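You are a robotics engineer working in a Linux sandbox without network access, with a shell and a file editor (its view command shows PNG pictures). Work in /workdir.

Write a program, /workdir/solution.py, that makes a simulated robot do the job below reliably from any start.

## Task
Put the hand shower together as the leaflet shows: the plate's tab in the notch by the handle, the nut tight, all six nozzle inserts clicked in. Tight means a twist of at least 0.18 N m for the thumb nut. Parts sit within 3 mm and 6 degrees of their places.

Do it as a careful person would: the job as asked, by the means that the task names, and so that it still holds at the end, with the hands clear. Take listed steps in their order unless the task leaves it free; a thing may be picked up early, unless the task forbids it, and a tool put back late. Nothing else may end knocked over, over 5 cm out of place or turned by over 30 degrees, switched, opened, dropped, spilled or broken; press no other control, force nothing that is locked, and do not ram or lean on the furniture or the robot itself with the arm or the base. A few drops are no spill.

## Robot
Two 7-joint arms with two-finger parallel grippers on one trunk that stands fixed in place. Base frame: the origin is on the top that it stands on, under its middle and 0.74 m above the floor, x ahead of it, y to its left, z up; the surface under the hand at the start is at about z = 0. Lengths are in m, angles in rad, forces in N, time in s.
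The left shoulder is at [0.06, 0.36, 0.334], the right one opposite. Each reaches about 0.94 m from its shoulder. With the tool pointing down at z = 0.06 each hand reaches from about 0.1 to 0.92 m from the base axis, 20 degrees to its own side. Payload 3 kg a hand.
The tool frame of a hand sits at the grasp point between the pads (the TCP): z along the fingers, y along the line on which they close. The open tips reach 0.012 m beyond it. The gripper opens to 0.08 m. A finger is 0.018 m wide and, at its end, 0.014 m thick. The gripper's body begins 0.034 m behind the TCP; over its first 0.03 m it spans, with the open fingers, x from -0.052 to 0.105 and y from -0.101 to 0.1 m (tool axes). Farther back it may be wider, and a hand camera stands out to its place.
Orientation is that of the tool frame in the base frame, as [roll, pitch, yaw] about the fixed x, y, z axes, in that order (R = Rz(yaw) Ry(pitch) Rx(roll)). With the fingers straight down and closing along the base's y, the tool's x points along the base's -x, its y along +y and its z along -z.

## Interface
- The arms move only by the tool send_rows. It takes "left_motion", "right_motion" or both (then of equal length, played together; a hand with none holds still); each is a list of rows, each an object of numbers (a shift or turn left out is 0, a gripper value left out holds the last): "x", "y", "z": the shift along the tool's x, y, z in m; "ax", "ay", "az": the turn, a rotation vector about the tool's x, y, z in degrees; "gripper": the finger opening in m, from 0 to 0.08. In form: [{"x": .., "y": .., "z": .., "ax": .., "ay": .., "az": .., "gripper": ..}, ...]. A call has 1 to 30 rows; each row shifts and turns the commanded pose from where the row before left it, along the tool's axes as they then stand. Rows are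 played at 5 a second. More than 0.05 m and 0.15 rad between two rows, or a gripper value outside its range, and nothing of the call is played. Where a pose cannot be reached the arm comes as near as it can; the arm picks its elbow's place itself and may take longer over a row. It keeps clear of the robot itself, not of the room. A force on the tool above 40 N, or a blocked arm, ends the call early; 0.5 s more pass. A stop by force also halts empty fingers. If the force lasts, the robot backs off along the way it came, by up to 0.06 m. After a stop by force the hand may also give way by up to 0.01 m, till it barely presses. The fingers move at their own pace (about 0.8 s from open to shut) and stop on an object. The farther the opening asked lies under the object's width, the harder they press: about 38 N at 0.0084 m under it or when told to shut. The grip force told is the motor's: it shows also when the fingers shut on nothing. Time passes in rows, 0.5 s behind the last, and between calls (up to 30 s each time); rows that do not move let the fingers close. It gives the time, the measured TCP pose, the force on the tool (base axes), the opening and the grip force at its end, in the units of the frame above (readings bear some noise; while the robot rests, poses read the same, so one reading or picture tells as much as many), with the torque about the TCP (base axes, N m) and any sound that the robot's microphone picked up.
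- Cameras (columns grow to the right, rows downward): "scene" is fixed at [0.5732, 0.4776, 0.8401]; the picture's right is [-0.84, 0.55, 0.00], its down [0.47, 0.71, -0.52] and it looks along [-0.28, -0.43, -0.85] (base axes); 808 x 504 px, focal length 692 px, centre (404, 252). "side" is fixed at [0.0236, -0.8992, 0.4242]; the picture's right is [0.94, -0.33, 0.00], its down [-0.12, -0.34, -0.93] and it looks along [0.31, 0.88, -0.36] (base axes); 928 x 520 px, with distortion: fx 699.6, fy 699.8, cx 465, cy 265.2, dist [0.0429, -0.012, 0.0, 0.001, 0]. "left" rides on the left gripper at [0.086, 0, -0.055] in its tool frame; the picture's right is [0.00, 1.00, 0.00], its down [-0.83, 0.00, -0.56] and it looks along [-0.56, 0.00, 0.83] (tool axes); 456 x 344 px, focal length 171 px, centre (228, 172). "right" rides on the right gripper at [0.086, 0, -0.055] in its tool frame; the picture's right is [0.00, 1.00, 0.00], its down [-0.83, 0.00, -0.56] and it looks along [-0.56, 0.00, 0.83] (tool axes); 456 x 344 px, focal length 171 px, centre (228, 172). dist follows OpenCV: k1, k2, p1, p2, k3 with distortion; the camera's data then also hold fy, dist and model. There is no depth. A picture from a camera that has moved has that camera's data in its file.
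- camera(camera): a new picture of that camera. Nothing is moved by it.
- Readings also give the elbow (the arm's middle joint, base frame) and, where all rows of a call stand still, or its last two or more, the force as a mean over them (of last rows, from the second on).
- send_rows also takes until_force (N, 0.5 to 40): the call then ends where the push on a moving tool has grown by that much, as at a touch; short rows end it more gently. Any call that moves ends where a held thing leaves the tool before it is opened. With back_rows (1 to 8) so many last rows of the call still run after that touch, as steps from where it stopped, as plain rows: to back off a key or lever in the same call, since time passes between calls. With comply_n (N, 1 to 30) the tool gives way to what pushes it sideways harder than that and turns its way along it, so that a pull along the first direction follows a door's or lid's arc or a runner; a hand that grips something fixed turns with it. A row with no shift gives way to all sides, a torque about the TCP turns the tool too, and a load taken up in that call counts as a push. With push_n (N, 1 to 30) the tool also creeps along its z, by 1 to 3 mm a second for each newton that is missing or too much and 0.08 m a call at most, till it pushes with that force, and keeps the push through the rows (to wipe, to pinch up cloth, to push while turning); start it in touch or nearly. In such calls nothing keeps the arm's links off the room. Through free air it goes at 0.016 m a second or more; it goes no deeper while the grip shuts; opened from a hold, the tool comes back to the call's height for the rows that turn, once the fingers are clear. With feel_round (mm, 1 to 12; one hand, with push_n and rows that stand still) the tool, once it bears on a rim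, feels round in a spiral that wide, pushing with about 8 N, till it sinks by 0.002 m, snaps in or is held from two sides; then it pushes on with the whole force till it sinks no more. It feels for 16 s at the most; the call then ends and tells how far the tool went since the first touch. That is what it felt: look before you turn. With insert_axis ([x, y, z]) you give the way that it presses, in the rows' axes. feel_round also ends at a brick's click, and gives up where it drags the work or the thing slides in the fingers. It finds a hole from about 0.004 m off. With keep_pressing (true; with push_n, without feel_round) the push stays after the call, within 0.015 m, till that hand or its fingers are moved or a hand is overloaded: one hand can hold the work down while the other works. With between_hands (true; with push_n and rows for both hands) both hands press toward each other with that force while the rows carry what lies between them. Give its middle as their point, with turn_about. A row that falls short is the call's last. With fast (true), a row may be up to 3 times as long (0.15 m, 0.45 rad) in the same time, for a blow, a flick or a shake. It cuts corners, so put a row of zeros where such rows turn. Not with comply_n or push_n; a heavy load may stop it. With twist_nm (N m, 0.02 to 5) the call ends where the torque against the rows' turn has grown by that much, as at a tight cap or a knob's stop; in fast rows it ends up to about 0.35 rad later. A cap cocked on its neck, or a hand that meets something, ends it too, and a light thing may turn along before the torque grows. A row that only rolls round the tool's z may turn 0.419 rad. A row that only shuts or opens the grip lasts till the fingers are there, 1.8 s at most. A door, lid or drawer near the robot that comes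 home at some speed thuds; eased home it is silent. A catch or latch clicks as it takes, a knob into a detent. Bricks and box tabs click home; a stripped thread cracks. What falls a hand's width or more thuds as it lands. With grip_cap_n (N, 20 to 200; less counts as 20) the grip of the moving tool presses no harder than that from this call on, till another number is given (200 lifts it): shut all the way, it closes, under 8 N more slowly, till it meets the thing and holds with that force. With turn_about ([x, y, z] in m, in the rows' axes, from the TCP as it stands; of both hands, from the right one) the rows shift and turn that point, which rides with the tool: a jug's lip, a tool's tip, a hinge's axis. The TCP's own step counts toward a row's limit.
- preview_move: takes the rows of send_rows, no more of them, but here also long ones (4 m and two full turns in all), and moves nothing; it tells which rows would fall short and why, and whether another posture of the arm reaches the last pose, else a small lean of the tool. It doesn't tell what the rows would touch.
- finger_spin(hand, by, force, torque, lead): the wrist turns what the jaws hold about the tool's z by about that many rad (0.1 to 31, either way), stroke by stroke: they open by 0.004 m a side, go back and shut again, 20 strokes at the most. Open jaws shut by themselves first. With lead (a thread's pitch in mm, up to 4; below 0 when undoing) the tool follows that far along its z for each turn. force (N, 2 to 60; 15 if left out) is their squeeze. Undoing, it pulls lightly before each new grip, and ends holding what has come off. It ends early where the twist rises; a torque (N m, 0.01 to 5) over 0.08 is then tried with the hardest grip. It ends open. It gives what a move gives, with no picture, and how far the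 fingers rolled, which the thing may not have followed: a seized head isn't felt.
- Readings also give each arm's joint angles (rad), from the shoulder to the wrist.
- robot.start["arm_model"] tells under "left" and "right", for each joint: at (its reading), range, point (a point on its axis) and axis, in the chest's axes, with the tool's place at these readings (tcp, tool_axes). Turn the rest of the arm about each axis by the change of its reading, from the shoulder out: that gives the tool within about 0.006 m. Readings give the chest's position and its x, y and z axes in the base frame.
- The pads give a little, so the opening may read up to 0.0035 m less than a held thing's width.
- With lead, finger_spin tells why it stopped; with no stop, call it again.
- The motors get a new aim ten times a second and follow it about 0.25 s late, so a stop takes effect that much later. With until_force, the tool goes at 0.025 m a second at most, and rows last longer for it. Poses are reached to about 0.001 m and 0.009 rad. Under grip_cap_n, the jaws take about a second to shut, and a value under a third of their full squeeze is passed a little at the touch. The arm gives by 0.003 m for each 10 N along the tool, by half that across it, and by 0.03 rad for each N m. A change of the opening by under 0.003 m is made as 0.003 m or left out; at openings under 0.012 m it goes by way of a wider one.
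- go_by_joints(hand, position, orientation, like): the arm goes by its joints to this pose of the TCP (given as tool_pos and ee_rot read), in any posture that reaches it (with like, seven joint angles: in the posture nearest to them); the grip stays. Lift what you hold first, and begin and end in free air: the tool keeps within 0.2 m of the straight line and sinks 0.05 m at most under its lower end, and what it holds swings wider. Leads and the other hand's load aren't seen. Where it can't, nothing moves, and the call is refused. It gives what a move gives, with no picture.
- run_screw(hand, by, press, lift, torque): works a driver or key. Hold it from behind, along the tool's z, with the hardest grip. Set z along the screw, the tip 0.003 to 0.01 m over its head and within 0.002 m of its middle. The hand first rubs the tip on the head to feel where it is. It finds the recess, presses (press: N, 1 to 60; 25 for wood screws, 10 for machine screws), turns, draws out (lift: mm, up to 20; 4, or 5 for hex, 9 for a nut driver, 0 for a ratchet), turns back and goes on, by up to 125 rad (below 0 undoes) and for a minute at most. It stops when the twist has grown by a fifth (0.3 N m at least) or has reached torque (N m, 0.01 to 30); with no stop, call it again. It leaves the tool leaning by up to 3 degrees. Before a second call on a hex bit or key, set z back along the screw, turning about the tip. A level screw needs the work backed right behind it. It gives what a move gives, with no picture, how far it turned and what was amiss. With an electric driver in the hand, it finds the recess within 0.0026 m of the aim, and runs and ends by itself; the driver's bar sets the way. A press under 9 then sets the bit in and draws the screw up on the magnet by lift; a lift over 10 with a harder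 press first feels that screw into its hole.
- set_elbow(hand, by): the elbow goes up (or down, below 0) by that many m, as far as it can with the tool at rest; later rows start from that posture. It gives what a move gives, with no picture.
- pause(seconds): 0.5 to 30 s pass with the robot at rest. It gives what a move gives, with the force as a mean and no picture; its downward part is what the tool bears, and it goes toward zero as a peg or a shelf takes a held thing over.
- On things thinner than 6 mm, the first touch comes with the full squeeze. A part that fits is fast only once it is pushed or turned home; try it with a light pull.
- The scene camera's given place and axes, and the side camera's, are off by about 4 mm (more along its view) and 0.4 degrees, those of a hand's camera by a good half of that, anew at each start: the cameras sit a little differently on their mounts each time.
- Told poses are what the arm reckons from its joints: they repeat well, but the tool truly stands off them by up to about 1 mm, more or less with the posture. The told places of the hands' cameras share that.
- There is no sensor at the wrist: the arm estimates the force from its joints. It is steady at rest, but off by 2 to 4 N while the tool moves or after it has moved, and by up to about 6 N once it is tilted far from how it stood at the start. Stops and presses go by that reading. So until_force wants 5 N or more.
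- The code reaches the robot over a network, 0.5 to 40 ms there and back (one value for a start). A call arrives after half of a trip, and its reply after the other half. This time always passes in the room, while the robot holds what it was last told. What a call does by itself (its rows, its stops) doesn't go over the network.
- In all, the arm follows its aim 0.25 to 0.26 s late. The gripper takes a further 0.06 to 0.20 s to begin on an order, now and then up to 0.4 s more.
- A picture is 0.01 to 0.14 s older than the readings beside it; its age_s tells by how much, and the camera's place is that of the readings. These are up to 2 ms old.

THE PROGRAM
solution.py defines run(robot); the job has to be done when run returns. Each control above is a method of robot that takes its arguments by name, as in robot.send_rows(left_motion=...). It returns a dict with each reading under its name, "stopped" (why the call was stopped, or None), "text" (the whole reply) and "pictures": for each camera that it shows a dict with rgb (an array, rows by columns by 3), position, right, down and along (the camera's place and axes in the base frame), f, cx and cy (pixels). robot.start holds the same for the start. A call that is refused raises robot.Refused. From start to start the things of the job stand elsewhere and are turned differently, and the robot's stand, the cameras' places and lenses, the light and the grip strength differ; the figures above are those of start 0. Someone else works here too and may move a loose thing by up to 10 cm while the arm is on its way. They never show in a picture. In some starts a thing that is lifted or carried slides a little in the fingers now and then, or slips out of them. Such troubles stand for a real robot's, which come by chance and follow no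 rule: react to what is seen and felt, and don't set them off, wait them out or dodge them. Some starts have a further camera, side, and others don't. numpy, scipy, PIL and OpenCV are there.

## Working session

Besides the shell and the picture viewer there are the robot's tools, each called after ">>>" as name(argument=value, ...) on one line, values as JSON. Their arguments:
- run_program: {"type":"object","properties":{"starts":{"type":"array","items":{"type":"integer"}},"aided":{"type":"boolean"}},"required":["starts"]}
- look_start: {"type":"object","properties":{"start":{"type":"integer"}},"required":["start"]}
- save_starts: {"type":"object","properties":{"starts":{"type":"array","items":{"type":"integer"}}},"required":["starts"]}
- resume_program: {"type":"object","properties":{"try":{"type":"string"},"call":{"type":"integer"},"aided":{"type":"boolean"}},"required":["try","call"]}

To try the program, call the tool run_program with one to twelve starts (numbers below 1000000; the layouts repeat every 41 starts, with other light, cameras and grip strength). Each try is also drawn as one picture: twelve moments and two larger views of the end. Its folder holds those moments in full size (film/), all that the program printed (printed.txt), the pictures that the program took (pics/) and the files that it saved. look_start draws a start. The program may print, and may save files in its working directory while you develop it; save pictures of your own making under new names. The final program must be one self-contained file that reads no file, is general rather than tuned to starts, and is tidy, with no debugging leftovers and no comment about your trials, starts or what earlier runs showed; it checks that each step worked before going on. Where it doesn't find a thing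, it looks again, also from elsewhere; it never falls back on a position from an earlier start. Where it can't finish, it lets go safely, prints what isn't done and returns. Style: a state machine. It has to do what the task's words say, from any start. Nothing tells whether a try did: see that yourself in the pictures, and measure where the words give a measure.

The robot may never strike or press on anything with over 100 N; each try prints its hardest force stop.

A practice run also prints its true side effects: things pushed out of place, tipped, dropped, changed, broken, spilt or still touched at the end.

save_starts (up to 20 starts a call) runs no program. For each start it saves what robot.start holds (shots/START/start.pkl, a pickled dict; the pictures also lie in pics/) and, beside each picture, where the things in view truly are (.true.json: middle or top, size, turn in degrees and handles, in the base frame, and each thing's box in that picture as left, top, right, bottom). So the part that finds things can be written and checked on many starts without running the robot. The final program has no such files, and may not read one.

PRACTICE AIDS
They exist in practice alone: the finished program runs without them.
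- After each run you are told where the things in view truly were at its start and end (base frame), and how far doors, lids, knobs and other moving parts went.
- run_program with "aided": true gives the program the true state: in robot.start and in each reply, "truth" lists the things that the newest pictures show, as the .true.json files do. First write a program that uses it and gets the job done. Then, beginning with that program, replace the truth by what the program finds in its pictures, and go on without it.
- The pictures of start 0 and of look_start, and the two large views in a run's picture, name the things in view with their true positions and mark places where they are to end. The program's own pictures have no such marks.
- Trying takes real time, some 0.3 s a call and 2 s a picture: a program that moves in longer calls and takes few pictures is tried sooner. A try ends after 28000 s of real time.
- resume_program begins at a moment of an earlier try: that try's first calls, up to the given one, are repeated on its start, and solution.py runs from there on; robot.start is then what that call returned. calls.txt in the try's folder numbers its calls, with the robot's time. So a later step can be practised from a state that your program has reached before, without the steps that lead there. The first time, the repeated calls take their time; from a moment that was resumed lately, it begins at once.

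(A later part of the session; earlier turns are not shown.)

```bash
cd /workdir; cat src/b_vision.py
```

```text
# --------------------------------------------------------------------------------------- parts

Place = namedtuple('Place', 'point yaw')    # the middle of a thing's foot, and where it points
# How a dropped part lies: its middle, the height of its lowest point, its tilt and which way that goes.
Lie = namedtuple('Lie', 'score middle floor tilt yaw')
# Points of a thing, or of its surroundings, that all have one look.
Mark = namedtuple('Mark', 'look points')
# A round outline with more of a colour inside than outside. Its radius and height are given for
# the side away from the camera, and for the side toward it if they differ there.
Edge = namedtuple('Edge', 'colour far near centre', defaults=[None, np.zeros(3)])
# Marks are the same all round, and the first lies on the thing itself; pointers tell its yaw.
Shape = namedtuple('Shape', 'marks edges pointers', defaults=[()])

LIGHT, PLAIN, BLUE = np.array([[0.7, 0.7, 0.7], [3.7, -7.4, 3.7], [-1.4, 0, 1.4]])


@dataclass(eq=False)
class Part:
    name: str
    radius: float
    height: float
    width: float    # between the fingers
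    hold: float     # height of the grasp point over the part's foot
    entry: float    # height of the foot where the part first meets the head
    seat: float     # height of the foot once the part is fitted
    look: str
    rims: np.ndarray    # points on its outline, from where the fingers take it if it has been dropped
    shape: Shape
    fitted: list = None     # its marks once it is fitted, where the shape's first won't do
    rests: tuple = (0, 90)  # the tilts, in degrees, at which it tends to lie and which its outline tells apart
    by_rim: float = 0.0     # how far it is told by the contrast along its first rim, rather than by its look


def circle(radius, z, centre=0.0, count=24):
    return centre + radius * ray(np.arange(count) * 2 * np.pi / count) + z * UP


def rims(*circles):
    return np.concatenate([circle(radius, z, count=16) for radius, z in circles])


def plate_shape(top, empty_holes, *pointers):
    """The face plate with its top at this height, and inserts in all but the empty holes."""
    holes = HOLE_CIRCLE * ray(HOLE_ANGLES)
    edges = [Edge(-LIGHT, (0.006, top), centre=hole) if number in empty_holes
             else Edge(-LIGHT, (0.01, top + 0.009), (0.01, top), hole) for number, hole in enumerate(holes)]
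    return Shape([Mark('white', circle(0.052, top)), Mark('table', circle(0.064, top - 0.003))],
                 [Edge(LIGHT, (0.0558, top), (0.0558, top - 0.002)), *edges],
                 [Mark('spot', circle(0.002, top, holes[:, None], 4).reshape(-1, 3)),
                  Mark('white', HOLE_CIRCLE * ray(HOLE_ANGLES + np.pi / 6) + top * UP),
                  Mark('dark', circle(0.002, top, 0.058 * ray(0), 6)), *pointers])


HOLE_ANGLES = np.radians([30, 90, 150, 210, 270, 330])
HOLE_CIRCLE = 0.038
HANDLE_WIDTH = 0.026
HANDLE = Mark('not table', np.linspace((0.07, 0, 0.024), (0.12, 0, 0.024), 12))
STUD = Mark('warm', circle(0.0015, 0.056))
BODY_SHAPE = Shape([Mark('not table', circle(0.051, 0.035)), Mark('table', circle(0.062, 0.035)),
                    Mark('warm', np.linspace((0, 0, 0.035), (0, 0, 0.056), 4)), Mark('not warm', circle(0.04, 0.0125))],
                   [Edge(PLAIN, (0.0563, 0.034)), Edge(-LIGHT, (0.0043, 0.0125), centre=0.042 * ray(0))],
                   [HANDLE])
LEAFLET_MARKS = [Mark('not table', np.linspace((0.01, -0.2, 0.02), (0.01, 0.2, 0.02), 21)),
                 Mark('table', np.linspace((-0.012, -0.2, 0), (-0.012, 0.2, 0), 21))] + [
    Mark(look, np.linspace((0.005, side * y, 0.01), (0.03, side * y, 0.057), 4))
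    for side in (-1, 1) for look, y in (('not table', 0.198), ('table', 0.222))]

DISC = Part(
    'flow disc', 0.027, 0.009, 0.053, 0.0143, 0.057, 0.012, 'blue', rims((0.0265, 0.004), (0.0265, -0.004)),
    Shape([Mark('blue', circle(0.0245, 0.009)), Mark('blue', circle(0.012, 0.009)),
           Mark('table', circle(0.034, 0.005))],
          [Edge(BLUE + 0.5 * LIGHT, (0.027, 0.008))]))
ROTOR = Part(
    'rotor', 0.014, 0.012, 0.027, 0.0143, 0.057, 0.021, 'orange', rims((0.0134, 0.0055), (0.0134, -0.0055)),
    Shape([Mark('orange', circle(0.0105, 0.012)), Mark('table', circle(0.022, 0.006))],
          [Edge(-BLUE, (0.0138, 0.012), (0.0138, 0.001))]))
PLATE = Part(
    'face plate', 0.058, 0.019, 0.028, 0.0235, 0.057, 0.030, 'white',
    rims((0.055, -0.006), (0.024, -0.006), (0.012, 0.003), (0.03, -0.016)),
    plate_shape(0.01, range(6)), plate_shape(0.01, range(6)).pointers, (0, 22, 40), 0.5)
RING = Part(
    'spray ring', 0.0203, 0.008, 0.040, 0.0143, 0.057, 0.040, 'dark', rims((0.0195, 0.0035), (0.0195, -0.0035)),
    Shape([Mark('dark', circle(0.0175, 0.006)), Mark('table', circle(0.006, 0.004)),
           Mark('table', circle(0.028, 0.004))],
          [Edge(PLAIN, (0.0203, 0.008), (0.0203, 0)), Edge(-PLAIN, (0.0148, 0), (0.0148, 0.008))]),
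    [Mark('dark', circle(0.0175, 0.006)), Mark('not dark', circle(0.0115, 0.009))])
NUT = Part(
    'thumb nut', 0.017, 0.012, 0.033, 0.0143, 0.058, 0.049, 'thing', rims((0.0172, 0.0045), (0.008, -0.0055)),
    Shape([Mark('grey', circle(0.007, 0.012)), Mark('grey', circle(0.012, 0.012)), Mark('table', circle(0.024, 0.008))],
          [Edge(LIGHT + 0.5 * PLAIN, (0.0151, 0.0115), (0.0166, 0.009))]),
    [Mark('not warm', circle(0.002, 0.008))])
INSERT = Part(
    'nozzle insert', 0.01, 0.017, 0.0185, 0.0217, 0.042, 0.032, 'slate',
    rims((0.0096, 0.004), (0.0096, -0.004), (0.0056, -0.012)),
    Shape([Mark('grey', circle(0.003, 0.017)), Mark('grey', circle(0.007, 0.015)), Mark('warm', circle(0.017, 0.01))],
          [Edge(BLUE, (0.0098, 0.017), (0.0098, 0.009))]),
    [Mark('spot', circle(0.008, 0.016))], (0, 60, 90, 180))
INSERT_FOOT = 0.006     # as the inserts stand in their board
# On the plate, the nut has no look of its own; only the rim of its top shows.
NUT_ON_PLATE = replace(NUT, rims=rims((0.016, 0.004), (0.012, -0.0055)), rests=(0, 15, 30), by_rim=1.0)


def blob(part):
    """A loose description of a part, however it lies on the table."""
    core = np.concatenate([circle(share * part.radius, 0.01) for share in ((0.85,) if part is RING else (0.3, 0.7))])
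    return Shape([Mark(part.look, core), Mark(f'not {part.look}', circle(part.radius + 0.013, 0.008))], [])


def posts(part, foot):
    """Cylinders that enclose an upright part."""
    steps = [(part.radius, 0.01), (part.width / 2, part.height)] if part is PLATE else [(part.radius, part.height)]
    return [Post(foot, radius, 0, foot[2] + height) for radius, height in steps]


def leaflet_box(foot):
    """The leaning leaflet and the space behind it; till it is found, all that it might take up."""
    point, yaw = foot or Place(np.array([0.41, -0.12, 0]), 0.0)
    axes = turn(2, yaw) @ turn(1, 0.484)
    return Box(point + axes @ (0.1, 0, 0.15), (0.1, 0.21 if foot else 0.42, 0.152), axes)


# -------------------------------------------------------------------------------------- vision

CAMERA = np.array([0.086, 0, -0.055])       # in the tool frame
FINGER_ROW, PLATE_ROW = 208, 120            # the fingers, or a held plate, hide the picture from here down
GOOD_MATCH = 0.55


def ramp(values, none, full):
    return np.clip((values - none) / (full - none), 0, 1)


def grid(centre, reach, step):
    """Level points up to reach from the centre."""
    steps = np.arange(-reach, reach + step / 2, step)
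    offsets = np.stack(np.meshgrid(steps, steps, [0]), -1).reshape(-1, 3)
    return centre + offsets[np.linalg.norm(offsets, axis=1) < reach + step / 2]


class View:
    """A hand camera's picture, with its colours taken relative to the table's."""

    def __init__(self, picture, mount, load=None):
        self.picture, self.mount = picture, mount
        self.last_row = PLATE_ROW if load is PLATE else FINGER_ROW
        rgb = picture['rgb'].astype(np.float32) + 6
        red, green, blue = np.log(cv2.GaussianBlur(rgb, (0, 0), 0.8)).transpose(2, 0, 1)
        tints = np.stack([(red + green + blue) / 3, green - (red + blue) / 2, blue - red], -1)
        greenest = np.percentile(tints[:FINGER_ROW, :, 1], 90)
        table = np.median(tints[np.abs(tints[..., 1] - greenest) < 0.05], axis=0)
        self.light, greener, bluer = (tints - table).transpose(2, 0, 1)
        neutral = table - (0, 0.135, 0.07)
        self.rgb = rgb / np.exp(neutral @ [[1, 1, 1], [-1 / 3, 2 / 3, -1 / 3], [-1 / 2, 0, 1 / 2]])
        glaring = rgb.min(-1) > 230     # such pixels have lost the camera's colour cast
        self.rgb[glaring] = self.rgb[glaring].mean(-1, keepdims=True)
        untinted = ramp(np.abs(bluer), 0.45, 0.25)
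        plain = ramp(greener, -0.04, -0.09)
        darker = cv2.morphologyEx(self.light, cv2.MORPH_BLACKHAT, np.ones((41, 41)))
        warm, thing = ramp(bluer, -0.2, -0.4), plain * untinted
        by_wood = cv2.dilate(warm, np.ones((5, 5)))     # wood tints what is next to it
        cool = np.maximum(ramp(bluer, -0.06, -0.03), by_wood)
        self.looks = {'table': (1 - plain) * untinted, 'spot': ramp(darker, 0.1, 0.25), 'thing': thing,
                      'blue': ramp(bluer, 0.2, 0.5), 'warm': warm, 'orange': ramp(bluer, -0.5, -0.9),
                      'white': thing * ramp(self.light, 0.05, 0.3), 'grey': thing * ramp(self.light, -0.4, -0.2),
                      'slate': thing * cool * ramp(self.light, 0.5, 0.3),
                      'dark': ramp(greener, -0.02, -0.07) * ramp(self.light, 0.35, 0.1)}
        self.looks.update({f'not {name}': 1 - look for name, look in self.looks.items()})

    def project(self, points, mount=None):
        """Pixel columns and rows of points in the base frame."""
        picture, mount = self.picture, self.mount if mount is None else mount
        told_axes = np.array([picture['right'], picture['down'], picture['along']]).T
        seen = ((points - picture['position']) @ told_axes - mount[:3]) @ Rotation.from_rotvec(mount[3:]).as_matrix()
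        centre = np.array([picture['cx'], picture['cy']]) - 0.5
        return centre + picture['f'] * seen[..., :2] / np.maximum(seen[..., 2:], 1e-3)

    def shows(self, pixels):
        return ((pixels > 0) & (pixels < (self.rgb.shape[1] - 1, self.last_row))).all(-1)

    def share(self, look, pixels, unseen=0.4):
        """The share of these pixels that has this look."""
        shown = self.shows(pixels)
        columns, rows = np.moveaxis(np.where(shown[..., None], pixels + 0.5, 0).astype(int), -1, 0)
        return np.where(shown, self.looks[look][rows, columns], unseen).mean(-1)

    def match(self, marks, points, yaws=0.0, unseen=0.4):
        """How well each mark is met (0 to 1) by a thing at these points and yaws."""
        axes = turn(2, -np.asarray(yaws))
        return np.array([self.share(look, self.project(points[..., None, :] + spots @ axes), unseen)
                         for look, spots in marks])

    def fill(self, look, rims):
        """How well a thing with these rims fills a patch of this look (0 to 1), and leaves none of it over."""
        pixels, outward = self.project(rims), circle(1, 0, count=12)[:, :2]
        outermost = np.take_along_axis(pixels, (outward @ np.swapaxes(pixels, -1, -2)).argmax(-1)[..., None], -2)
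        return 0.55 * self.share(look, pixels) + 0.45 * self.share(f'not {look}', outermost + 1.3 * outward)

    def light_at(self, pixels):
        return map_coordinates(self.light, np.moveaxis(pixels, -1, 0)[::-1], order=1, mode='nearest')

    def contrast(self, rim):
        """How much of a rim runs along a step in brightness (0 to 1)."""
        pixels = self.project(rim)
        outward = pixels - pixels.mean(-2, keepdims=True)
        outward *= 1.5 / np.maximum(np.linalg.norm(outward, axis=-1, keepdims=True), 1e-3)
        return ramp(np.abs(self.light_at(pixels + outward) - self.light_at(pixels - outward)), 0.02, 0.12).mean(-1)

    def pit(self, point):
        """By how much a face is darker at this point than anywhere round about, as it is at a hole."""
        middle, about = (self.light_at(self.project(circle(radius, 0, point))) for radius in (0.002, 0.009))
        return about.min() - np.median(middle)

    def find(self, shape, points, most=1, yaw=None):
        """(score, place) for the best matches among these points. A known yaw stands in for unseen pointers."""
        scores, found = self.match(shape.marks, points), []
        merit = scores.min(0) + scores.mean(0)
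        swings, unseen = (np.arange(-180, 180), 0.4) if yaw is None else (np.arange(-25, 26), 0.9)
        for _ in range(most + 2):
            best = np.argmax(merit)
            if merit[best] < 2 * GOOD_MATCH:
                break
            merit[np.linalg.norm(points - points[best], axis=1) < 0.025] = 0
            centred = [edge for edge in shape.edges if not edge.centre.any()]
            place = self.refine(centred, Place(points[best], yaw or 0.0))
            if place and shape.pointers:
                yaws = (yaw or 0.0) + np.radians(swings)
                pointing = gaussian_filter(self.match(shape.pointers, place.point, yaws, unseen).mean(0), 2)
                place = self.refine(shape.edges, Place(place.point, yaws[np.argmax(pointing - 1e-4 * np.abs(swings))]))
            if place:
                score = min([*self.match(shape.marks, *place), *self.match(shape.pointers, *place, unseen)])
                found.append((score, place))
        return sorted([match for match in found if match[0] > GOOD_MATCH], key=lambda match: -match[0])[:most]

    def outline(self, edges, place, window):
        """Trace edges to a fraction of a pixel, up to window pixels from where place puts them.

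        Gives their points in the thing's frame, the pixels at which they show, and the normals there.
        """
        point, axes = place.point, turn(2, place.yaw)
        steps = np.arange(-window - 2, window + 2.01, 0.1)
        traces = []
        for colour, far, near, centre in edges:
            outward = circle(1, 0, count=int(np.clip(far[0] * 3000, 16, 96)))
            facing = outward @ ((self.picture['position'] - point) @ axes - centre) > far[0]
            radius, z = np.where(facing[:, None], near or far, far).T[:, :, None]
            rim = centre + radius * outward + z * UP
            pixels = self.project(point + rim @ axes.T)
            along = self.project(point + (rim + 1e-4 * np.cross(UP, outward)) @ axes.T) - pixels
            normals = along[:, ::-1] * (-1, 1) / np.linalg.norm(along, axis=1, keepdims=True)
            lines = pixels[:, None] + steps[:, None] * normals[:, None]
            profiles = map_coordinates(self.rgb @ colour, lines.T[::-1], order=1, mode='nearest').T
            fall = -10 * gaussian_filter(profiles, (0.7, 7), order=(0, 1), mode=('wrap', 'nearest'))[:, 20:-20]
            best = fall.argmax(1)
            sharp = (fall.max(1) > 0.06) & (best > 0) & (best < fall.shape[1] - 1) & self.shows(pixels)
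            traces.append((rim[sharp], (pixels + steps[20 + best, None] * normals)[sharp], normals[sharp]))
        return [np.concatenate(part) for part in zip(*traces)]

    def misses(self, outline, place, mount=None):
        """By how many pixels a thing at this place misses a traced outline."""
        rim, pixels, normals = outline
        return ((self.project(place.point + rim @ turn(2, -place.yaw), mount) - pixels) * normals).sum(1)

    def refine(self, edges, place):
        """The place that fits these edges best, or None where too little of them shows."""
        scale = self.picture['f'] / np.linalg.norm(place.point - self.picture['position'])
        for window in (max(3, 0.008 * scale), 3, 2.5) if edges else ():
            outline, start = self.outline(edges, place, window), place
            if len(outline[0]) < 12:
                return None
            change = least_squares(lambda x: np.append(self.misses(outline, nudged(start, x)), 0.1 * x),
                                   np.zeros(3), loss='soft_l1', f_scale=0.15 * window).x
            place = nudged(start, change)
        return place


def nudged(place, change):
    """A place shifted by so many mm along x and y, and turned by so many degrees."""
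    return Place(place.point + (change[0] / 1000, change[1] / 1000, 0), place.yaw + np.radians(change[2]))


def sight(view, shape, guess, reach):
    """The place of a thing that is up to reach from where it is thought to be, or None."""
    found = view.find(shape, grid(guess.point, reach, 0.002), yaw=guess.yaw)
    return found[0][1] if found else None


def scan(views, shape, foot=0.0, most=1, keep_off=()):
    """The places of such things anywhere in these views, the clearest first."""
    found = []
    for view in views:
        points = grid(at_height(view.picture['position'], foot), 0.33, 0.003)
        for obstacle in keep_off:
            points = points[obstacle.distance(points) > 0.006]
        found += view.find(shape, points, most)
    places = []
    for _, place in sorted(found, key=lambda match: -match[0]):
        if all(apart(place.point, other.point) > 0.025 for other in places):
            places.append(place)
    return places[:most]


def how_it_lies(views, part, near, reach, solids, keep_off):
    """How a dropped part lies up to reach from a point, such that it fills its outline in all views
    and rests on the table or the solids. Many guesses are drawn, and new ones ever closer round the best.
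    """
    random = np.random.default_rng(0)
    rests = np.radians(part.rests)
    steepest = rests[-1]
    guesses = random.uniform((-reach, -reach, 0, 0, -np.pi), (reach, reach, 0.065, steepest, np.pi), (30000, 5))
    for spread in np.geomspace(1, 0.03, 20):
        middles, tilts, yaws = at_height(near, 0) + guesses[:, :3], np.clip(guesses[:, 3], 0, steepest), guesses[:, 4]
        rims = middles[:, None] + part.rims @ (turn(1, -tilts) @ turn(2, -yaws))
        gaps = np.min([rims[..., 2], *(solid.distance(rims) for solid in solids)], axis=(0, 2))
        scores = (1 - part.by_rim) * np.mean([view.fill(part.look, rims) for view in views], axis=0)
        scores += part.by_rim and part.by_rim * np.mean([view.contrast(rims[:, :16]) for view in views], axis=0)
        scores -= 30 * np.maximum(np.abs(gaps - 0.0003) - 0.0007, 0)
        scores -= np.minimum(0.2 * np.abs(tilts[:, None] - rests).min(1), 0.035)
        scores -= sum(obstacle.distance(middles) < 0 for obstacle in keep_off)
        order = np.argsort(-scores)
        kinds = np.round(4 * tilts[order] / steepest)
        guesses = np.repeat(guesses[np.concatenate([order[kinds == kind][:40] for kind in range(5)])], 15, axis=0)
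        guesses += spread * random.normal(0, (0.005, 0.005, 0.005, 0.4, 0.4), guesses.shape)
    return Lie(*(values[order[0]] for values in (scores, middles, rims[..., 2].min(1), tilts, yaws)))


def find_board(inserts):
    """The board in which these inserts stand in two rows."""
    centre, (along, across), angle = cv2.minAreaRect(np.float32([place.point[:2] for place in inserts]))
    return Box(at_height(centre, 0), (0.082, 0.046, 0.014), turn(2, np.radians(angle + 90 * (along < across))))


def find_leaflet(views):
    """The middle of the leaflet's foot, which faces the robot from the far side of the table."""
    x, y, yaws = np.mgrid[0.38:0.62:0.008, -0.45:0.25:0.012, -0.3:0.31:0.05].reshape(3, -1)
    points = np.stack([x, y, 0 * x], 1)
    scores = sum(view.match(LEAFLET_MARKS, points, yaws) - 0.4 for view in views)
    best = np.argmax(scores[:2].sum(0) + 0.3 * scores[2:].sum(0))
    return Place(points[best], yaws[best]) if scores[:2, best].min() > 0.4 else None


def fit_mount(views, shape, places):
    """How the camera sits off its told place, from views of one thing; and that thing's place."""
    usual, start = np.array([0.0023, 0.0023, 0.005, 0.0044, 0.0044, 0.0044]), places[0]
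    guess = np.append(views[-1].mount / usual, np.zeros(3))

    def misses(x):
        return np.concatenate([0.5 * x[:6]] + [view.misses(outline, nudged(start, x[6:]), usual * x[:6])
                                               for view, outline in zip(views, outlines)])

    for window in (4, 2, 1.5):
        outlines = [view.outline(shape.edges, place, window) for view, place in zip(views, places)]
        guess = least_squares(misses, guess, loss='soft_l1', f_scale=0.3).x
        places = [nudged(start, guess[6:])] * len(views)
        for view in views:
            view.mount = usual * guess[:6]
    if np.median(np.abs(misses(guess))) > 0.5:
        raise Setback('the views do not agree')
    return usual * guess[:6], places[0]
```

```bash
cd /workdir; ls runs | tail -8; ls runs/*056* 2>/dev/null | head -20; cat dev/show.sh; cat dev/fk.sh
```

```text
055_start154
055_start155
056_start120
056_start144
056_start146
056_start148
056_start149
056_start154
runs/056_start120:
calls.txt
film
film.png
pics
printed.txt
solution.py
x_dev.txt
x_lies.pkl
x_log.pkl

runs/056_start144:
calls.txt
film
film.png
pics
printed.txt
solution.py
x_dev.txt
x_lies.pkl
for r in "$@"; do echo "-- $r"; grep -E "^>>|LIE|####" runs/$r/x_dev.txt | grep -vE "lay tilted|not in its place|LIE grasp" | sed 's/reach 0.0/r/; s/score //; s/nozzle //; s/ yaw -*[0-9]*//; s/ at \[[^]]*\]//; s/head \[.*//; s/from head/h/; s/the fingers are//; s/  */ /g' | cut -c1-120 | uniq | head -${N:-40}; done
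cd /workdir; A=$(seq $1 2 $2); B=$(seq $(($1+1)) 2 $2)
(OMP_NUM_THREADS=1 python dev/fake.py $A > /tmp/fa.txt 2>&1 &  OMP_NUM_THREADS=1 python dev/fake.py $B > /tmp/fb.txt 2>&1; wait); cat /tmp/fa.txt /tmp/fb.txt | cut -c1-330
```

```bash
cd /workdir; cat src/z_dev.py
```

```text
# ---- development hooks
import sys, pickle, time, inspect, traceback, builtins
np.set_printoptions(precision=4, suppress=True, linewidth=200)
COUNT = [0]
LAST = {}
HOVER_LOOK = False


def log(*a):
    with open('x_dev.txt', 'a') as f:
        builtins.print(*a, file=f)


def print(*a):
    log('>>', *a)
    if 'fitted' not in str(a[0]) and not ('PLAN' in globals() and 'Not done' not in str(a[0])):
        builtins.print(*a)


def install(robot):
    real_camera = robot.camera

    def look(self):
        reply = real_camera(camera=self.hand)
        picture = reply['pictures'][self.hand]
        stack = [f.function for f in inspect.stack()[1:6] if f.function not in ('look_at', 'see_head')]
        e = dict(n=COUNT[0], hand=self.hand, pic=picture, pose=self.pose, width=self.width, stack=stack, q=self.q,
                 truth=reply.get('truth'), load=self.load and self.load.name, t=self.readings['t'], in_hand=JOB.in_hand and tuple(JOB.in_hand),
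                 part=JOB.to_fit[0].name if JOB.to_fit else None, left=len(JOB.to_fit), mount=self.mount, head=JOB.head and tuple(JOB.head), empty=list(JOB.empty_holes))
        with open('x_log.pkl', 'ab') as f:
            pickle.dump(e, f)
        log(f'      look {COUNT[0]} {stack[:2]} t={self.readings["t"]}')
        COUNT[0] += 1
        LAST['truth'] = reply.get('truth')
        if self.load and reply.get('truth') and JOB.in_hand:
            p, R = self.pose
            near = [t for t in reply['truth'] if t['name'] == self.load.name and t['centre'][2] > 0.045 and apart(t['centre'], p) < .02]
            for t in near:
                foot = np.array(t['centre']) - self.load.height / 2 * UP - (self.load is PLATE) * .0035 * ray(np.radians(t['yaw']))
                d = ((foot - p) @ R - JOB.in_hand.point) * 1e3
                dy = np.degrees(wrap(np.radians(t['yaw']) - heading_and_lean(R)[0] - JOB.in_hand.yaw)) * (self.load is PLATE)
                log('      SLID' if max(abs(d).max(), abs(dy), t['tilt']) > 1.8 else '      in hand', self.load.name, d.round(1), 'tilt', t['tilt'], 'dyaw', round(dy, 1), 'w', self.width)
        return View(picture, self.mount, self.load)
    Arm.look = look
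    real_call = Arm.call

    def call(self, control, **arguments):
        before = self.readings.get('text')
        try:
            return real_call(self, control, **arguments)
        except OutOfReach as e:
            log('      refused', control, str(e)[:50], self.hand, 'from', self.q.round(2), 'to', (np.array(arguments.get('like', 0)) * JOINT_SIGNS[self.hand]).round(2), self.pose[0], np.round(arguments.get('position', 0), 3), 'load', self.load and self.load.name)
            raise
        finally:
            text = self.readings.get('text') or ''
            if self.planner.obstacles:
                centres, radii = self.planner.balls(self.q[None])
                gaps = [(o.distance(centres) - radii).min() for o in self.planner.obstacles[:9]]
                if min(gaps) < 0.012 or self.planner.slack(self.q[None]).min() < -0.1:
                    log('      close', self.hand, control, int(np.argmin(gaps)), round(min(gaps), 3), self.q.round(2))
            stops = self.readings.get('stops so far')
            if stops != LAST.get('stops'):
                LAST['stops'] = stops
                print('STOP', stops, [f.function for f in inspect.stack()[1:6]], self.hand, self.readings['t'], self.pose[0], self.readings[self.hand + '_force'])
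            if text is not before:
                notes = [l for l in text.split('\n') if l and not l.startswith(('left_', 'right_', 'chest', 't:', 'left joints', 'right joints', 'stops so far'))]
                special = {k: v for k, v in arguments.items() if k in ('until_force', 'push_n', 'feel_round')}
                if notes or special:
                    log('      note', self.hand, control, special, self.readings['t'], self.pose[0], self.readings[self.hand + '_force'], 'w', self.width, [n[:230] for n in notes])
    Arm.call = call
    real_match = View.match

    def match(self, marks, points, yaws=0.0, unseen=0.4):
        r = real_match(self, marks, points, yaws, unseen)
        if unseen == 0.9 and sys._getframe(1).f_code.co_name == 'check':
            log('      CHECK', JOB.part.name, r.round(2))
        return r
    View.match = match
    global how_it_lies
    real_lies = how_it_lies

    def how_it_lies(views, part, near, reach, *more, **k):
        look = part.look
        lie = real_lies(views, part, near, reach, *more, **k)
        ts = sorted([t for t in LAST.get('truth') or [] if t['name'] == part.name], key=lambda t: apart(t['centre'], lie.middle))
        t = ts and ts[0]
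        log(f'   LIE {COUNT[0] - len(views)}+{len(views)} {look} reach {reach} score {lie.score:.2f} at', (lie.middle * 1e3).round().astype(int), f'tilt {np.degrees(lie.tilt):.0f} yaw {np.degrees(lie.yaw):.0f}',
            t and f"| true off {((np.array(t['centre']) - lie.middle) * 1e3).round().astype(int)} tilt {t['tilt']} from head {apart(t['centre'], JOB.head.point) * 1e3:.0f}")
        with open('x_lies.pkl', 'ab') as f:
            pickle.dump(dict(n=COUNT[0] - len(views), count=len(views), part=part.name, look=look, near=near, reach=reach, to_fit=[p.name for p in JOB.to_fit]), f)
        return lie
    real_over = Job.go_over_stray

    def go_over_stray(self, lie, leans):
        route = real_over(self, lie, leans)
        p, R = route[-1]
        h, l = np.degrees(heading_and_lean(R))
        log(f'   LIE grasp heading {h:.0f} lean {l:.0f} off', ((p - lie.middle) @ R * 1e3).round(), f'radial {np.degrees(bearing(lie.middle - self.head.point)):.0f}')
        return route
    Job.go_over_stray = go_over_stray
    real_line_up = Job.line_up

    def line_up(self):
        seat = real_line_up(self)
        log('      seat', seat[0])
        if HOVER_LOOK:
            self.arm.look()
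        return seat
    Job.line_up = line_up
    for name in ('start survey_table calibrate_left pick lift_out fetch_stray turn_over set_down set_down_stray put_on_stud check slide_body calibrate_right fetch_nut '
                 'hold_handle screw_down put_in_hole press_home grip_again finish give_up').split():
        def wrap_state(f, name=name):
            def g(self):
                log(f'== {name} {self.to_fit[0].name if self.to_fit else ""} t={self.left.readings["t"]} cpu={time.process_time():.0f} turns={self.nut_turns:.2f}')
                return f(self)
            g.__name__ = name
            return g
        if hasattr(Job, name):
            setattr(Job, name, wrap_state(getattr(Job, name)))


def run(robot):
    global JOB
    if not hasattr(Job, 'installed'):
        install(robot)
        Job.installed = True
    JOB = Job(robot)
    JOB.run()
```

```bash
cd /workdir; grep -l "STOP" runs/056_*/x_dev.txt; for f in $(grep -l "STOP" runs/056_*/x_dev.txt); do echo $f; grep -n "STOP" $f | cut -c1-260; done; grep -l "Not done" runs/056_*/x_dev.txt
```

```text
runs/056_start146/x_dev.txt
runs/056_start149/x_dev.txt
runs/056_start146/x_dev.txt
331:>> STOP 1 ['play', 'feel', 'lay_down', 'set_down_stray', 'g'] right 1012.4 [ 0.3794 -0.1336  0.0188] [1.7, -0.8, 1.2]
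runs/056_start149/x_dev.txt
295:>> STOP 1, the hardest at 40 N ['play', 'feel', 'grasp', 'fetch_stray', 'g'] right 900.5 [ 0.4011 -0.5368  0.0266] [-0.5, 1.8, 1.4]
runs/056_start120/x_dev.txt
runs/056_start154/x_dev.txt
```

```bash
cd /workdir; sed -n 275,305p runs/056_start149/x_dev.txt | cut -c1-330; echo; sed -n 315,340p runs/056_start146/x_dev.txt | cut -c1-330
```

```text
      look 98 ['take', 'pick'] t=842.6
      note right send_rows {'until_force': 10} 848.0 [ 0.4005 -0.5358  0.0278] [-0.2, 0.5, 1.9] w 0.0383 []
>> the nozzle insert left the fingers
== put_in_hole nozzle insert t=853.4 cpu=59 turns=5.65
== check nozzle insert t=853.4 cpu=59 turns=5.65
      look 99 ['find_head', '<lambda>'] t=856.5
      CHECK nozzle insert [0.29]
>> the nozzle insert is not in its place
== fetch_stray nozzle insert t=856.5 cpu=59 turns=5.65
      look 100 ['looks_at', 'survey'] t=857.6
      look 101 ['looks_at', 'survey'] t=859.5
      look 102 ['looks_at', 'survey'] t=863.0
      look 103 ['looks_at', 'survey'] t=864.8
      look 104 ['looks_at', 'survey'] t=871.0
      look 105 ['looks_at', 'looks_round'] t=876.3
      look 106 ['looks_at', 'looks_round'] t=884.4
      look 107 ['looks_at', 'looks_round'] t=887.5
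      look 108 ['looks_at', 'looks_round'] t=891.1
   LIE 105+4 slate reach 0.03 score 0.86 at [ 401 -536   18] tilt 180 yaw -30 | true off [ 0  0 -3] tilt 0 from head 652
   LIE grasp heading -75 lean 0 off [ 0.  0. -9.] radial -81
>> STOP 1, the hardest at 40 N ['play', 'feel', 'grasp', 'fetch_stray', 'g'] right 900.5 [ 0.4011 -0.5368  0.0266] [-0.5, 1.8, 1.4]
      note right send_rows {'until_force': 10} 900.5 [ 0.4011 -0.5368  0.0266] [-0.5, 1.8, 1.4] w 0.0281 ['stopped in row 8 (right hand): the force on the tool passed its limit at 40 N (the readings are from after the stop); the commanded pose is now the measured one']
>> the nozzle insert lay tilted by 180 degrees
== set_down_stray nozzle insert t=904.3 cpu=65 turns=5.65
      note right send_rows {'until_force': 6} 910.4 [ 0.36   -0.1309  0.0203] [2.1, 2.4, 0.9] w 0.0173 ["stopped in row 13 (right hand): the force on the tool changed by as much as was asked; the commanded pose now lies on the row's line, as far along as the tool got"]
== fetch_stray nozzle insert t=912.5 cpu=65 turns=5.65
      look 109 ['looks_at', 'looks_round'] t=913.7
      look 110 ['looks_at', 'looks_round'] t=917.8
      look 111 ['looks_at', 'looks_round'] t=925.2
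      look 112 ['looks_at', 'looks_round'] t=928.8
   LIE 109+4 slate reach 0.03 score 0.88 at [ 358 -132   13] tilt 0 yaw 172 | true off [ 1  0 -4] tilt 0 from head 248

   LIE 126+4 slate reach 0.03 score 0.88 at [409 178  10] tilt 90 yaw 105 | true off [ 2 -4  0] tilt 90 from head 122
   LIE grasp heading -75 lean 0 off [ 0.  0. -4.] radial 31
      note right send_rows {'until_force': 10} 955.5 [0.4087 0.1787 0.0148] [0.2, 0.2, 3.7] w 0.0264 []
>> the nozzle insert lay tilted by 90 degrees
== set_down_stray nozzle insert t=959.5 cpu=75 turns=5.69
      note right send_rows {'until_force': 6} 966.0 [ 0.38  -0.129  0.014] [1.2, 0.9, 1.1] w 0.0171 []
== fetch_stray nozzle insert t=968.1 cpu=75 turns=5.69
      look 130 ['looks_at', 'looks_round'] t=971.6
      look 131 ['looks_at', 'looks_round'] t=976.0
      look 132 ['looks_at', 'looks_round'] t=984.4
      look 133 ['looks_at', 'looks_round'] t=986.4
   LIE 130+4 slate reach 0.03 score 0.85 at [ 381 -130   10] tilt 87 yaw 96 | true off [ 0 -4  0] tilt 90 from head 261
   LIE grasp heading 96 lean -25 off [-1.  0. -7.] radial -73
      note right send_rows {'until_force': 10} 1000.3 [ 0.3819 -0.1281  0.0172] [-2.2, 1.3, 0.8] w 0.0273 []
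>> the nozzle insert lay tilted by 87 degrees
== set_down_stray nozzle insert t=1004.5 cpu=79 turns=5.69
>> STOP 1 ['play', 'feel', 'lay_down', 'set_down_stray', 'g'] right 1012.4 [ 0.3794 -0.1336  0.0188] [1.7, -0.8, 1.2]
      note right send_rows {'until_force': 6} 1012.4 [ 0.3794 -0.1336  0.0188] [1.7, -0.8, 1.2] w 0.0174 ['the right forearm leant on something, up to 58 N', 'hardest press of base, trunk or arm so far: 57 N', 'stopped in row 14 (right hand): the arm was blocked (forearm on something outside); the commanded pose is now the measu
      note right send_rows {} 1013.3 [ 0.3794 -0.1337  0.0188] [1.3, -0.4, 1.0] w 0.0276 ['the right forearm leant on something, up to 7 N', 'hardest press of base, trunk or arm so far: 57 N']
      note right send_rows {} 1015.0 [ 0.3638 -0.1903  0.0825] [0.2, 1.0, 2.3] w 0.0276 ['hardest press of base, trunk or arm so far: 57 N']
== fetch_stray nozzle insert t=1015.0 cpu=80 turns=5.69
      note right go_by_joints {} 1016.4 [ 0.3843 -0.2653  0.082 ] [0.3, 0.4, 2.0] w 0.0276 ['hardest press of base, trunk or arm so far: 57 N']
      note right go_by_joints {} 1018.1 [ 0.406  -0.2029  0.0807] [-0.7, -0.2, 0.7] w 0.0276 ['hardest press of base, trunk or arm so far: 57 N']
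      note right go_by_joints {} 1019.8 [ 0.3712 -0.1295  0.0853] [0.3, -0.1, 0.8] w 0.0276 ['hardest press of base, trunk or arm so far: 57 N']
      look 134 ['looks_at', 'looks_round'] t=1019.8
      note right go_by_joints {} 1021.5 [0.2932 0.1069 0.2445] [-0.7, -0.4, 1.2] w 0.0276 ['hardest press of base, trunk or arm so far: 57 N']
```

```bash
cd /workdir; N=60 bash dev/show.sh 056_start120 056_start154
```

```text
-- 056_start120
>> flow disc fitted
>> rotor fitted
>> face plate fitted
>> spray ring fitted
>> thumb nut fitted
#### drop w of insert 
 LIE 45+4 slate r3 0.86 tilt 0 | true off [-1 0 -4] tilt 0 h 300
>> insert fitted
#### drop w of insert 
 LIE 58+4 slate r3 0.87 tilt 0 | true off [ 0 0 -4] tilt 0 h 242
>> insert fitted
#### drop n of insert 
 LIE 72+4 slate r75 0.63 tilt 59 | true off [ 13 8 -18] tilt 0 h 37
 LIE 83+4 slate r75 0.62 tilt 90 | true off [ 11 5 -13] tilt 0 h 37
 LIE 87+4 slate r3 0.64 tilt 89 | true off [ -2 13 -14] tilt 0 h 598
 LIE 91+4 slate r3 0.63 tilt 89 | true off [ -6 12 -14] tilt 0 h 604
 LIE 102+4 slate r75 0.65 tilt 89 | true off [ 12 3 -13] tilt 0 h 37
 LIE 106+2 slate r3 0.52 tilt 91 | true off [306 18 32] tilt 0 h 38
 LIE 114+4 slate r75 0.64 tilt 89 | true off [ 10 -9 -15] tilt 0 h 38
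 LIE 118+4 slate r3 0.58 tilt 90 | true off [-12 6 -15] tilt 0 h 37
 LIE 122+4 slate r3 0.59 tilt 60 | true off [-13 -1 -19] tilt 0 h 543
 LIE 126+4 slate r3 0.62 tilt 90 | true off [-12 5 -16] tilt 0 h 604
 LIE 136+4 slate r75 0.62 tilt 89 | true off [ 5 -12 -13] tilt 0 h 38
 LIE 147+4 slate r75 0.64 tilt 90 | true off [ 12 3 -13] tilt 0 h 37
 LIE 151+4 slate r3 0.64 tilt 59 | true off [27 26 -2] tilt 0 h 38
 LIE 159+4 slate r3 0.57 tilt 90 | true off [ 11 4 -12] tilt 0 h 38
 LIE 164+4 slate r75 0.63 tilt 0 | true off [ 25 20 -11] tilt 0 h 38
 LIE 168+4 slate r3 0.57 tilt 89 | true off [ 11 6 -15] tilt 0 h 39
 LIE 172+2 slate r3 0.62 tilt 60 | true off [278 114 30] tilt 0 h 38
 LIE 179+4 slate r75 0.61 tilt 0 | true off [ 25 19 -11] tilt 0 h 38
 LIE 183+4 slate r3 0.54 tilt 90 | true off [-6 27 29] tilt 0 h 38
 LIE 187+4 slate r3 0.52 tilt 59 | true off [-30 -3 30] tilt 0 h 39
 LIE 197+4 slate r3 0.55 tilt 90 | true off [-27 11 32] tilt 0 h 39
 LIE 202+4 slate r75 0.62 tilt 0 | true off [ 23 19 -11] tilt 0 h 38
 LIE 206+4 slate r3 0.65 tilt 89 | true off [ 1 12 -14] tilt 0 h 543
 LIE 210+4 slate r3 0.61 tilt 90 | true off [-11 7 -16] tilt 0 h 604
 LIE 220+4 slate r75 0.63 tilt 91 | true off [ 13 1 -12] tilt 0 h 37
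 LIE 224+4 slate r3 0.54 tilt 90 | true off [-14 -4 -13] tilt 0 h 37
 LIE 235+4 slate r75 0.64 tilt 92 | true off [ 11 4 -13] tilt 0 h 37
 LIE 245+4 slate r3 0.62 tilt 0 | true off [27 22 -3] tilt 0 h 38
 LIE 250+4 slate r75 0.65 tilt 90 | true off [ 11 -7 -13] tilt 0 h 37
 LIE 254+4 slate r3 0.57 tilt 90 | true off [-14 3 -15] tilt 0 h 37
 LIE 263+4 slate r3 0.54 tilt 90 | true off [-14 -4 -12] tilt 0 h 37
 LIE 268+4 slate r75 0.62 tilt 90 | true off [ -2 -14 -13] tilt 0 h 38
 LIE 279+4 slate r75 0.63 tilt 90 | true off [ 5 -12 -13] tilt 0 h 38
 LIE 283+4 slate r3 0.59 tilt 91 | true off [-11 8 -13] tilt 0 h 37
 LIE 287+4 slate r3 0.57 tilt 90 | true off [-14 -5 -12] tilt 0 h 37
 LIE 296+4 slate r75 0.62 tilt 91 | true off [ 11 -6 -12] tilt 0 h 37
 LIE 300+4 slate r3 0.60 tilt 88 | true off [ 13 -3 -15] tilt 0 h 543
>> Not done: insert, nozzle insert, nozzle insert, nozzle insert
-- 056_start154
>> flow disc fitted
>> pick: no grip on the rotor: 0.000 apart
>> pick: the rotor is no longer there
>> rotor fitted
>> face plate fitted
>> spray ring fitted
>> thumb nut fitted
#### drop w of insert 
 LIE 50+4 slate r3 0.88 tilt 0 | true off [ 0 -1 -3] tilt 0 h 137
>> insert fitted
#### drop w of insert 
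 LIE 63+4 slate r3 0.89 tilt 0 | true off [ 0 -1 -4] tilt 0 h 144
>> insert fitted
#### drop n of insert 
 LIE 76+4 slate r3 0.66 tilt 89 | true off [ 0 -9 -2] tilt 0 h 539
 LIE 80+4 slate r3 0.65 tilt 90 | true off [-9 -4 0] tilt 0 h 539
 LIE 85+4 slate r75 0.62 tilt 90 | true off [ 12 3 -12] tilt 0 h 38
 LIE 89+4 slate r3 0.51 tilt 90 | true off [-30 -13 32] tilt 0 h 38
 LIE 100+4 slate r75 0.62 tilt 90 | true off [ 11 6 -12] tilt 0 h 38
 LIE 104+4 slate r3 0.66 tilt 91 | true off [-5 -8 -1] tilt 0 h 539
 LIE 113+4 slate r3 0.67 tilt 60 | true off [ 2 -9 -3] tilt 0 h 539
 LIE 117+4 slate r3 0.60 tilt 87 | true off [-13 -5 -15] tilt 0 h 604
 LIE 122+4 slate r75 0.64 tilt 90 | true off [ 12 5 -12] tilt 0 h 38
 LIE 126+3 slate r3 0.49 tilt 90 | true off [301 20 31] tilt 0 h 39
 LIE 135+4 slate r75 0.62 tilt 91 | true off [ 12 5 -13] tilt 0 h 38
 LIE 139+4 slate r3 0.63 tilt 60 | true off [30 26 -4] tilt 0 h 39
 LIE 143+4 slate r3 0.67 tilt 88 | true off [-3 -9 -1] tilt 0 h 539
 LIE 153+4 slate r3 0.67 tilt 90 | true off [-8 -5 -1] tilt 0 h 539
 LIE 158+4 slate r75 0.64 tilt 92 | true off [ 12 6 -12] tilt 0 h 38
 LIE 169+4 slate r75 0.63 tilt 90 | true off [ 10 -10 -12] tilt 0 h 38
 LIE 173+4 slate r3 0.58 tilt 60 | true off [ 8 10 -18] tilt 0 h 38
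 LIE 177+4 slate r3 0.61 tilt 0 | true off [25 21 -4] tilt 0 h 39
 LIE 181+4 slate r3 0.66 tilt 92 | true off [-1 -9 -1] tilt 0 h 539
 LIE 190+4 slate r3 0.62 tilt 60 | true off [27 25 -4] tilt 0 h 39
 LIE 194+4 slate r3 0.58 tilt 90 | true off [ -7 11 -14] tilt 0 h 39
 LIE 198+4 slate r3 0.56 tilt 90 | true off [ -7 11 -13] tilt 0 h 38
 LIE 203+4 slate r75 0.61 tilt 90 | true off [ 9 -11 -13] tilt 0 h 39
 LIE 213+4 slate r75 0.63 tilt 0 | true off [ 25 18 -10] tilt 0 h 39
 LIE 217+4 slate r3 0.61 tilt 90 | true off [26 26 -3] tilt 0 h 39
 LIE 221+4 slate r3 0.57 tilt 90 | true off [ -7 11 -12] tilt 0 h 39
 LIE 230+4 slate r3 0.54 tilt 60 | true off [-29 -3 31] tilt 0 h 38
 LIE 235+4 slate r75 0.62 tilt 90 | true off [ 0 -14 -13] tilt 0 h 39
 LIE 246+4 slate r75 0.62 tilt 90 | true off [ 13 0 -12] tilt 0 h 38
 LIE 250+4 slate r3 0.55 tilt 59 | true off [ 13 -1 -24] tilt 0 h 38
 LIE 254+4 slate r3 0.58 tilt 90 | true off [ -5 11 -12] tilt 0 h 38
 LIE 258+4 slate r3 0.66 tilt 90 | true off [ 2 -9 0] tilt 0 h 539
 LIE 268+4 slate r3 0.67 tilt 90 | true off [-6 -7 -1] tilt 0 h 539
 LIE 272+4 slate r3 0.66 tilt 91 | true off [ 0 -9 0] tilt 0 h 539
 LIE 277+4 slate r75 0.64 tilt 90 | true off [ 12 4 -13] tilt 0 h 38
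 LIE 288+4 slate r75 0.63 tilt 91 | true off [ 13 -1 -12] tilt 0 h 38
 LIE 292+4 slate r3 0.65 tilt 90 | true off [-8 -5 0] tilt 0 h 539
 LIE 302+4 slate r75 0.63 tilt 90 | true off [ 11 -7 -13] tilt 0 h 38
 LIE 306+4 slate r3 0.55 tilt 90 | true off [ -3 -14 -13] tilt 0 h 38
 LIE 316+4 slate r3 0.56 tilt 60 | true off [-28 7 30] tilt 0 h 38
 LIE 321+4 slate r75 0.62 tilt 90 | true off [ 13 0 -12] tilt 0 h 38
 LIE 325+4 slate r3 0.66 tilt 63 | true off [-2 -8 -2] tilt 0 h 539
 LIE 334+4 slate r3 0.67 tilt 90 | true off [ 2 -9 -1] tilt 0 h 539
 LIE 339+4 slate r75 0.64 tilt 90 | true off [ 12 3 -12] tilt 0 h 38
>> Not done: insert, nozzle insert, nozzle insert, nozzle insert
```

```bash
cd /workdir; grep -c "leant" runs/*/x_dev.txt 2>/dev/null | grep -v ":0"; echo; grep -n "leant" runs/056_start146/x_dev.txt | cut -c1-600; cat runs/056_start146/printed.txt | tail -20; grep -n " 10[01][0-9]\.[0-9]" runs/056_start146/calls.txt | cut -c1-420 | head -30
```

```text
runs/044_start17/x_dev.txt:4
runs/056_start146/x_dev.txt:2

332:      note right send_rows {'until_force': 6} 1012.4 [ 0.3794 -0.1336  0.0188] [1.7, -0.8, 1.2] w 0.0174 ['the right forearm leant on something, up to 58 N', 'hardest press of base, trunk or arm so far: 57 N', 'stopped in row 14 (right hand): the arm was blocked (forearm on something outside); the commanded pose is now the measured one']
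333:      note right send_rows {} 1013.3 [ 0.3794 -0.1337  0.0188] [1.3, -0.4, 1.0] w 0.0276 ['the right forearm leant on something, up to 7 N', 'hardest press of base, trunk or arm so far: 57 N']
744:744 1000.3 s send_rows
745:745 1001.5 s send_rows
746:746 1003.4 s send_rows
747:747 1004.5 s send_rows
748:748 1006.1 s go_by_joints
749:749 1007.5 s go_by_joints
750:750 1007.6 s preview_move
751:751 1008.9 s send_rows
752:752 1012.4 s send_rows
753:753 1013.3 s send_rows
754:754 1015.0 s send_rows
755:755 1016.4 s go_by_joints
756:756 1018.1 s go_by_joints
757:757 1019.8 s go_by_joints
758:758 1019.8 s camera
```

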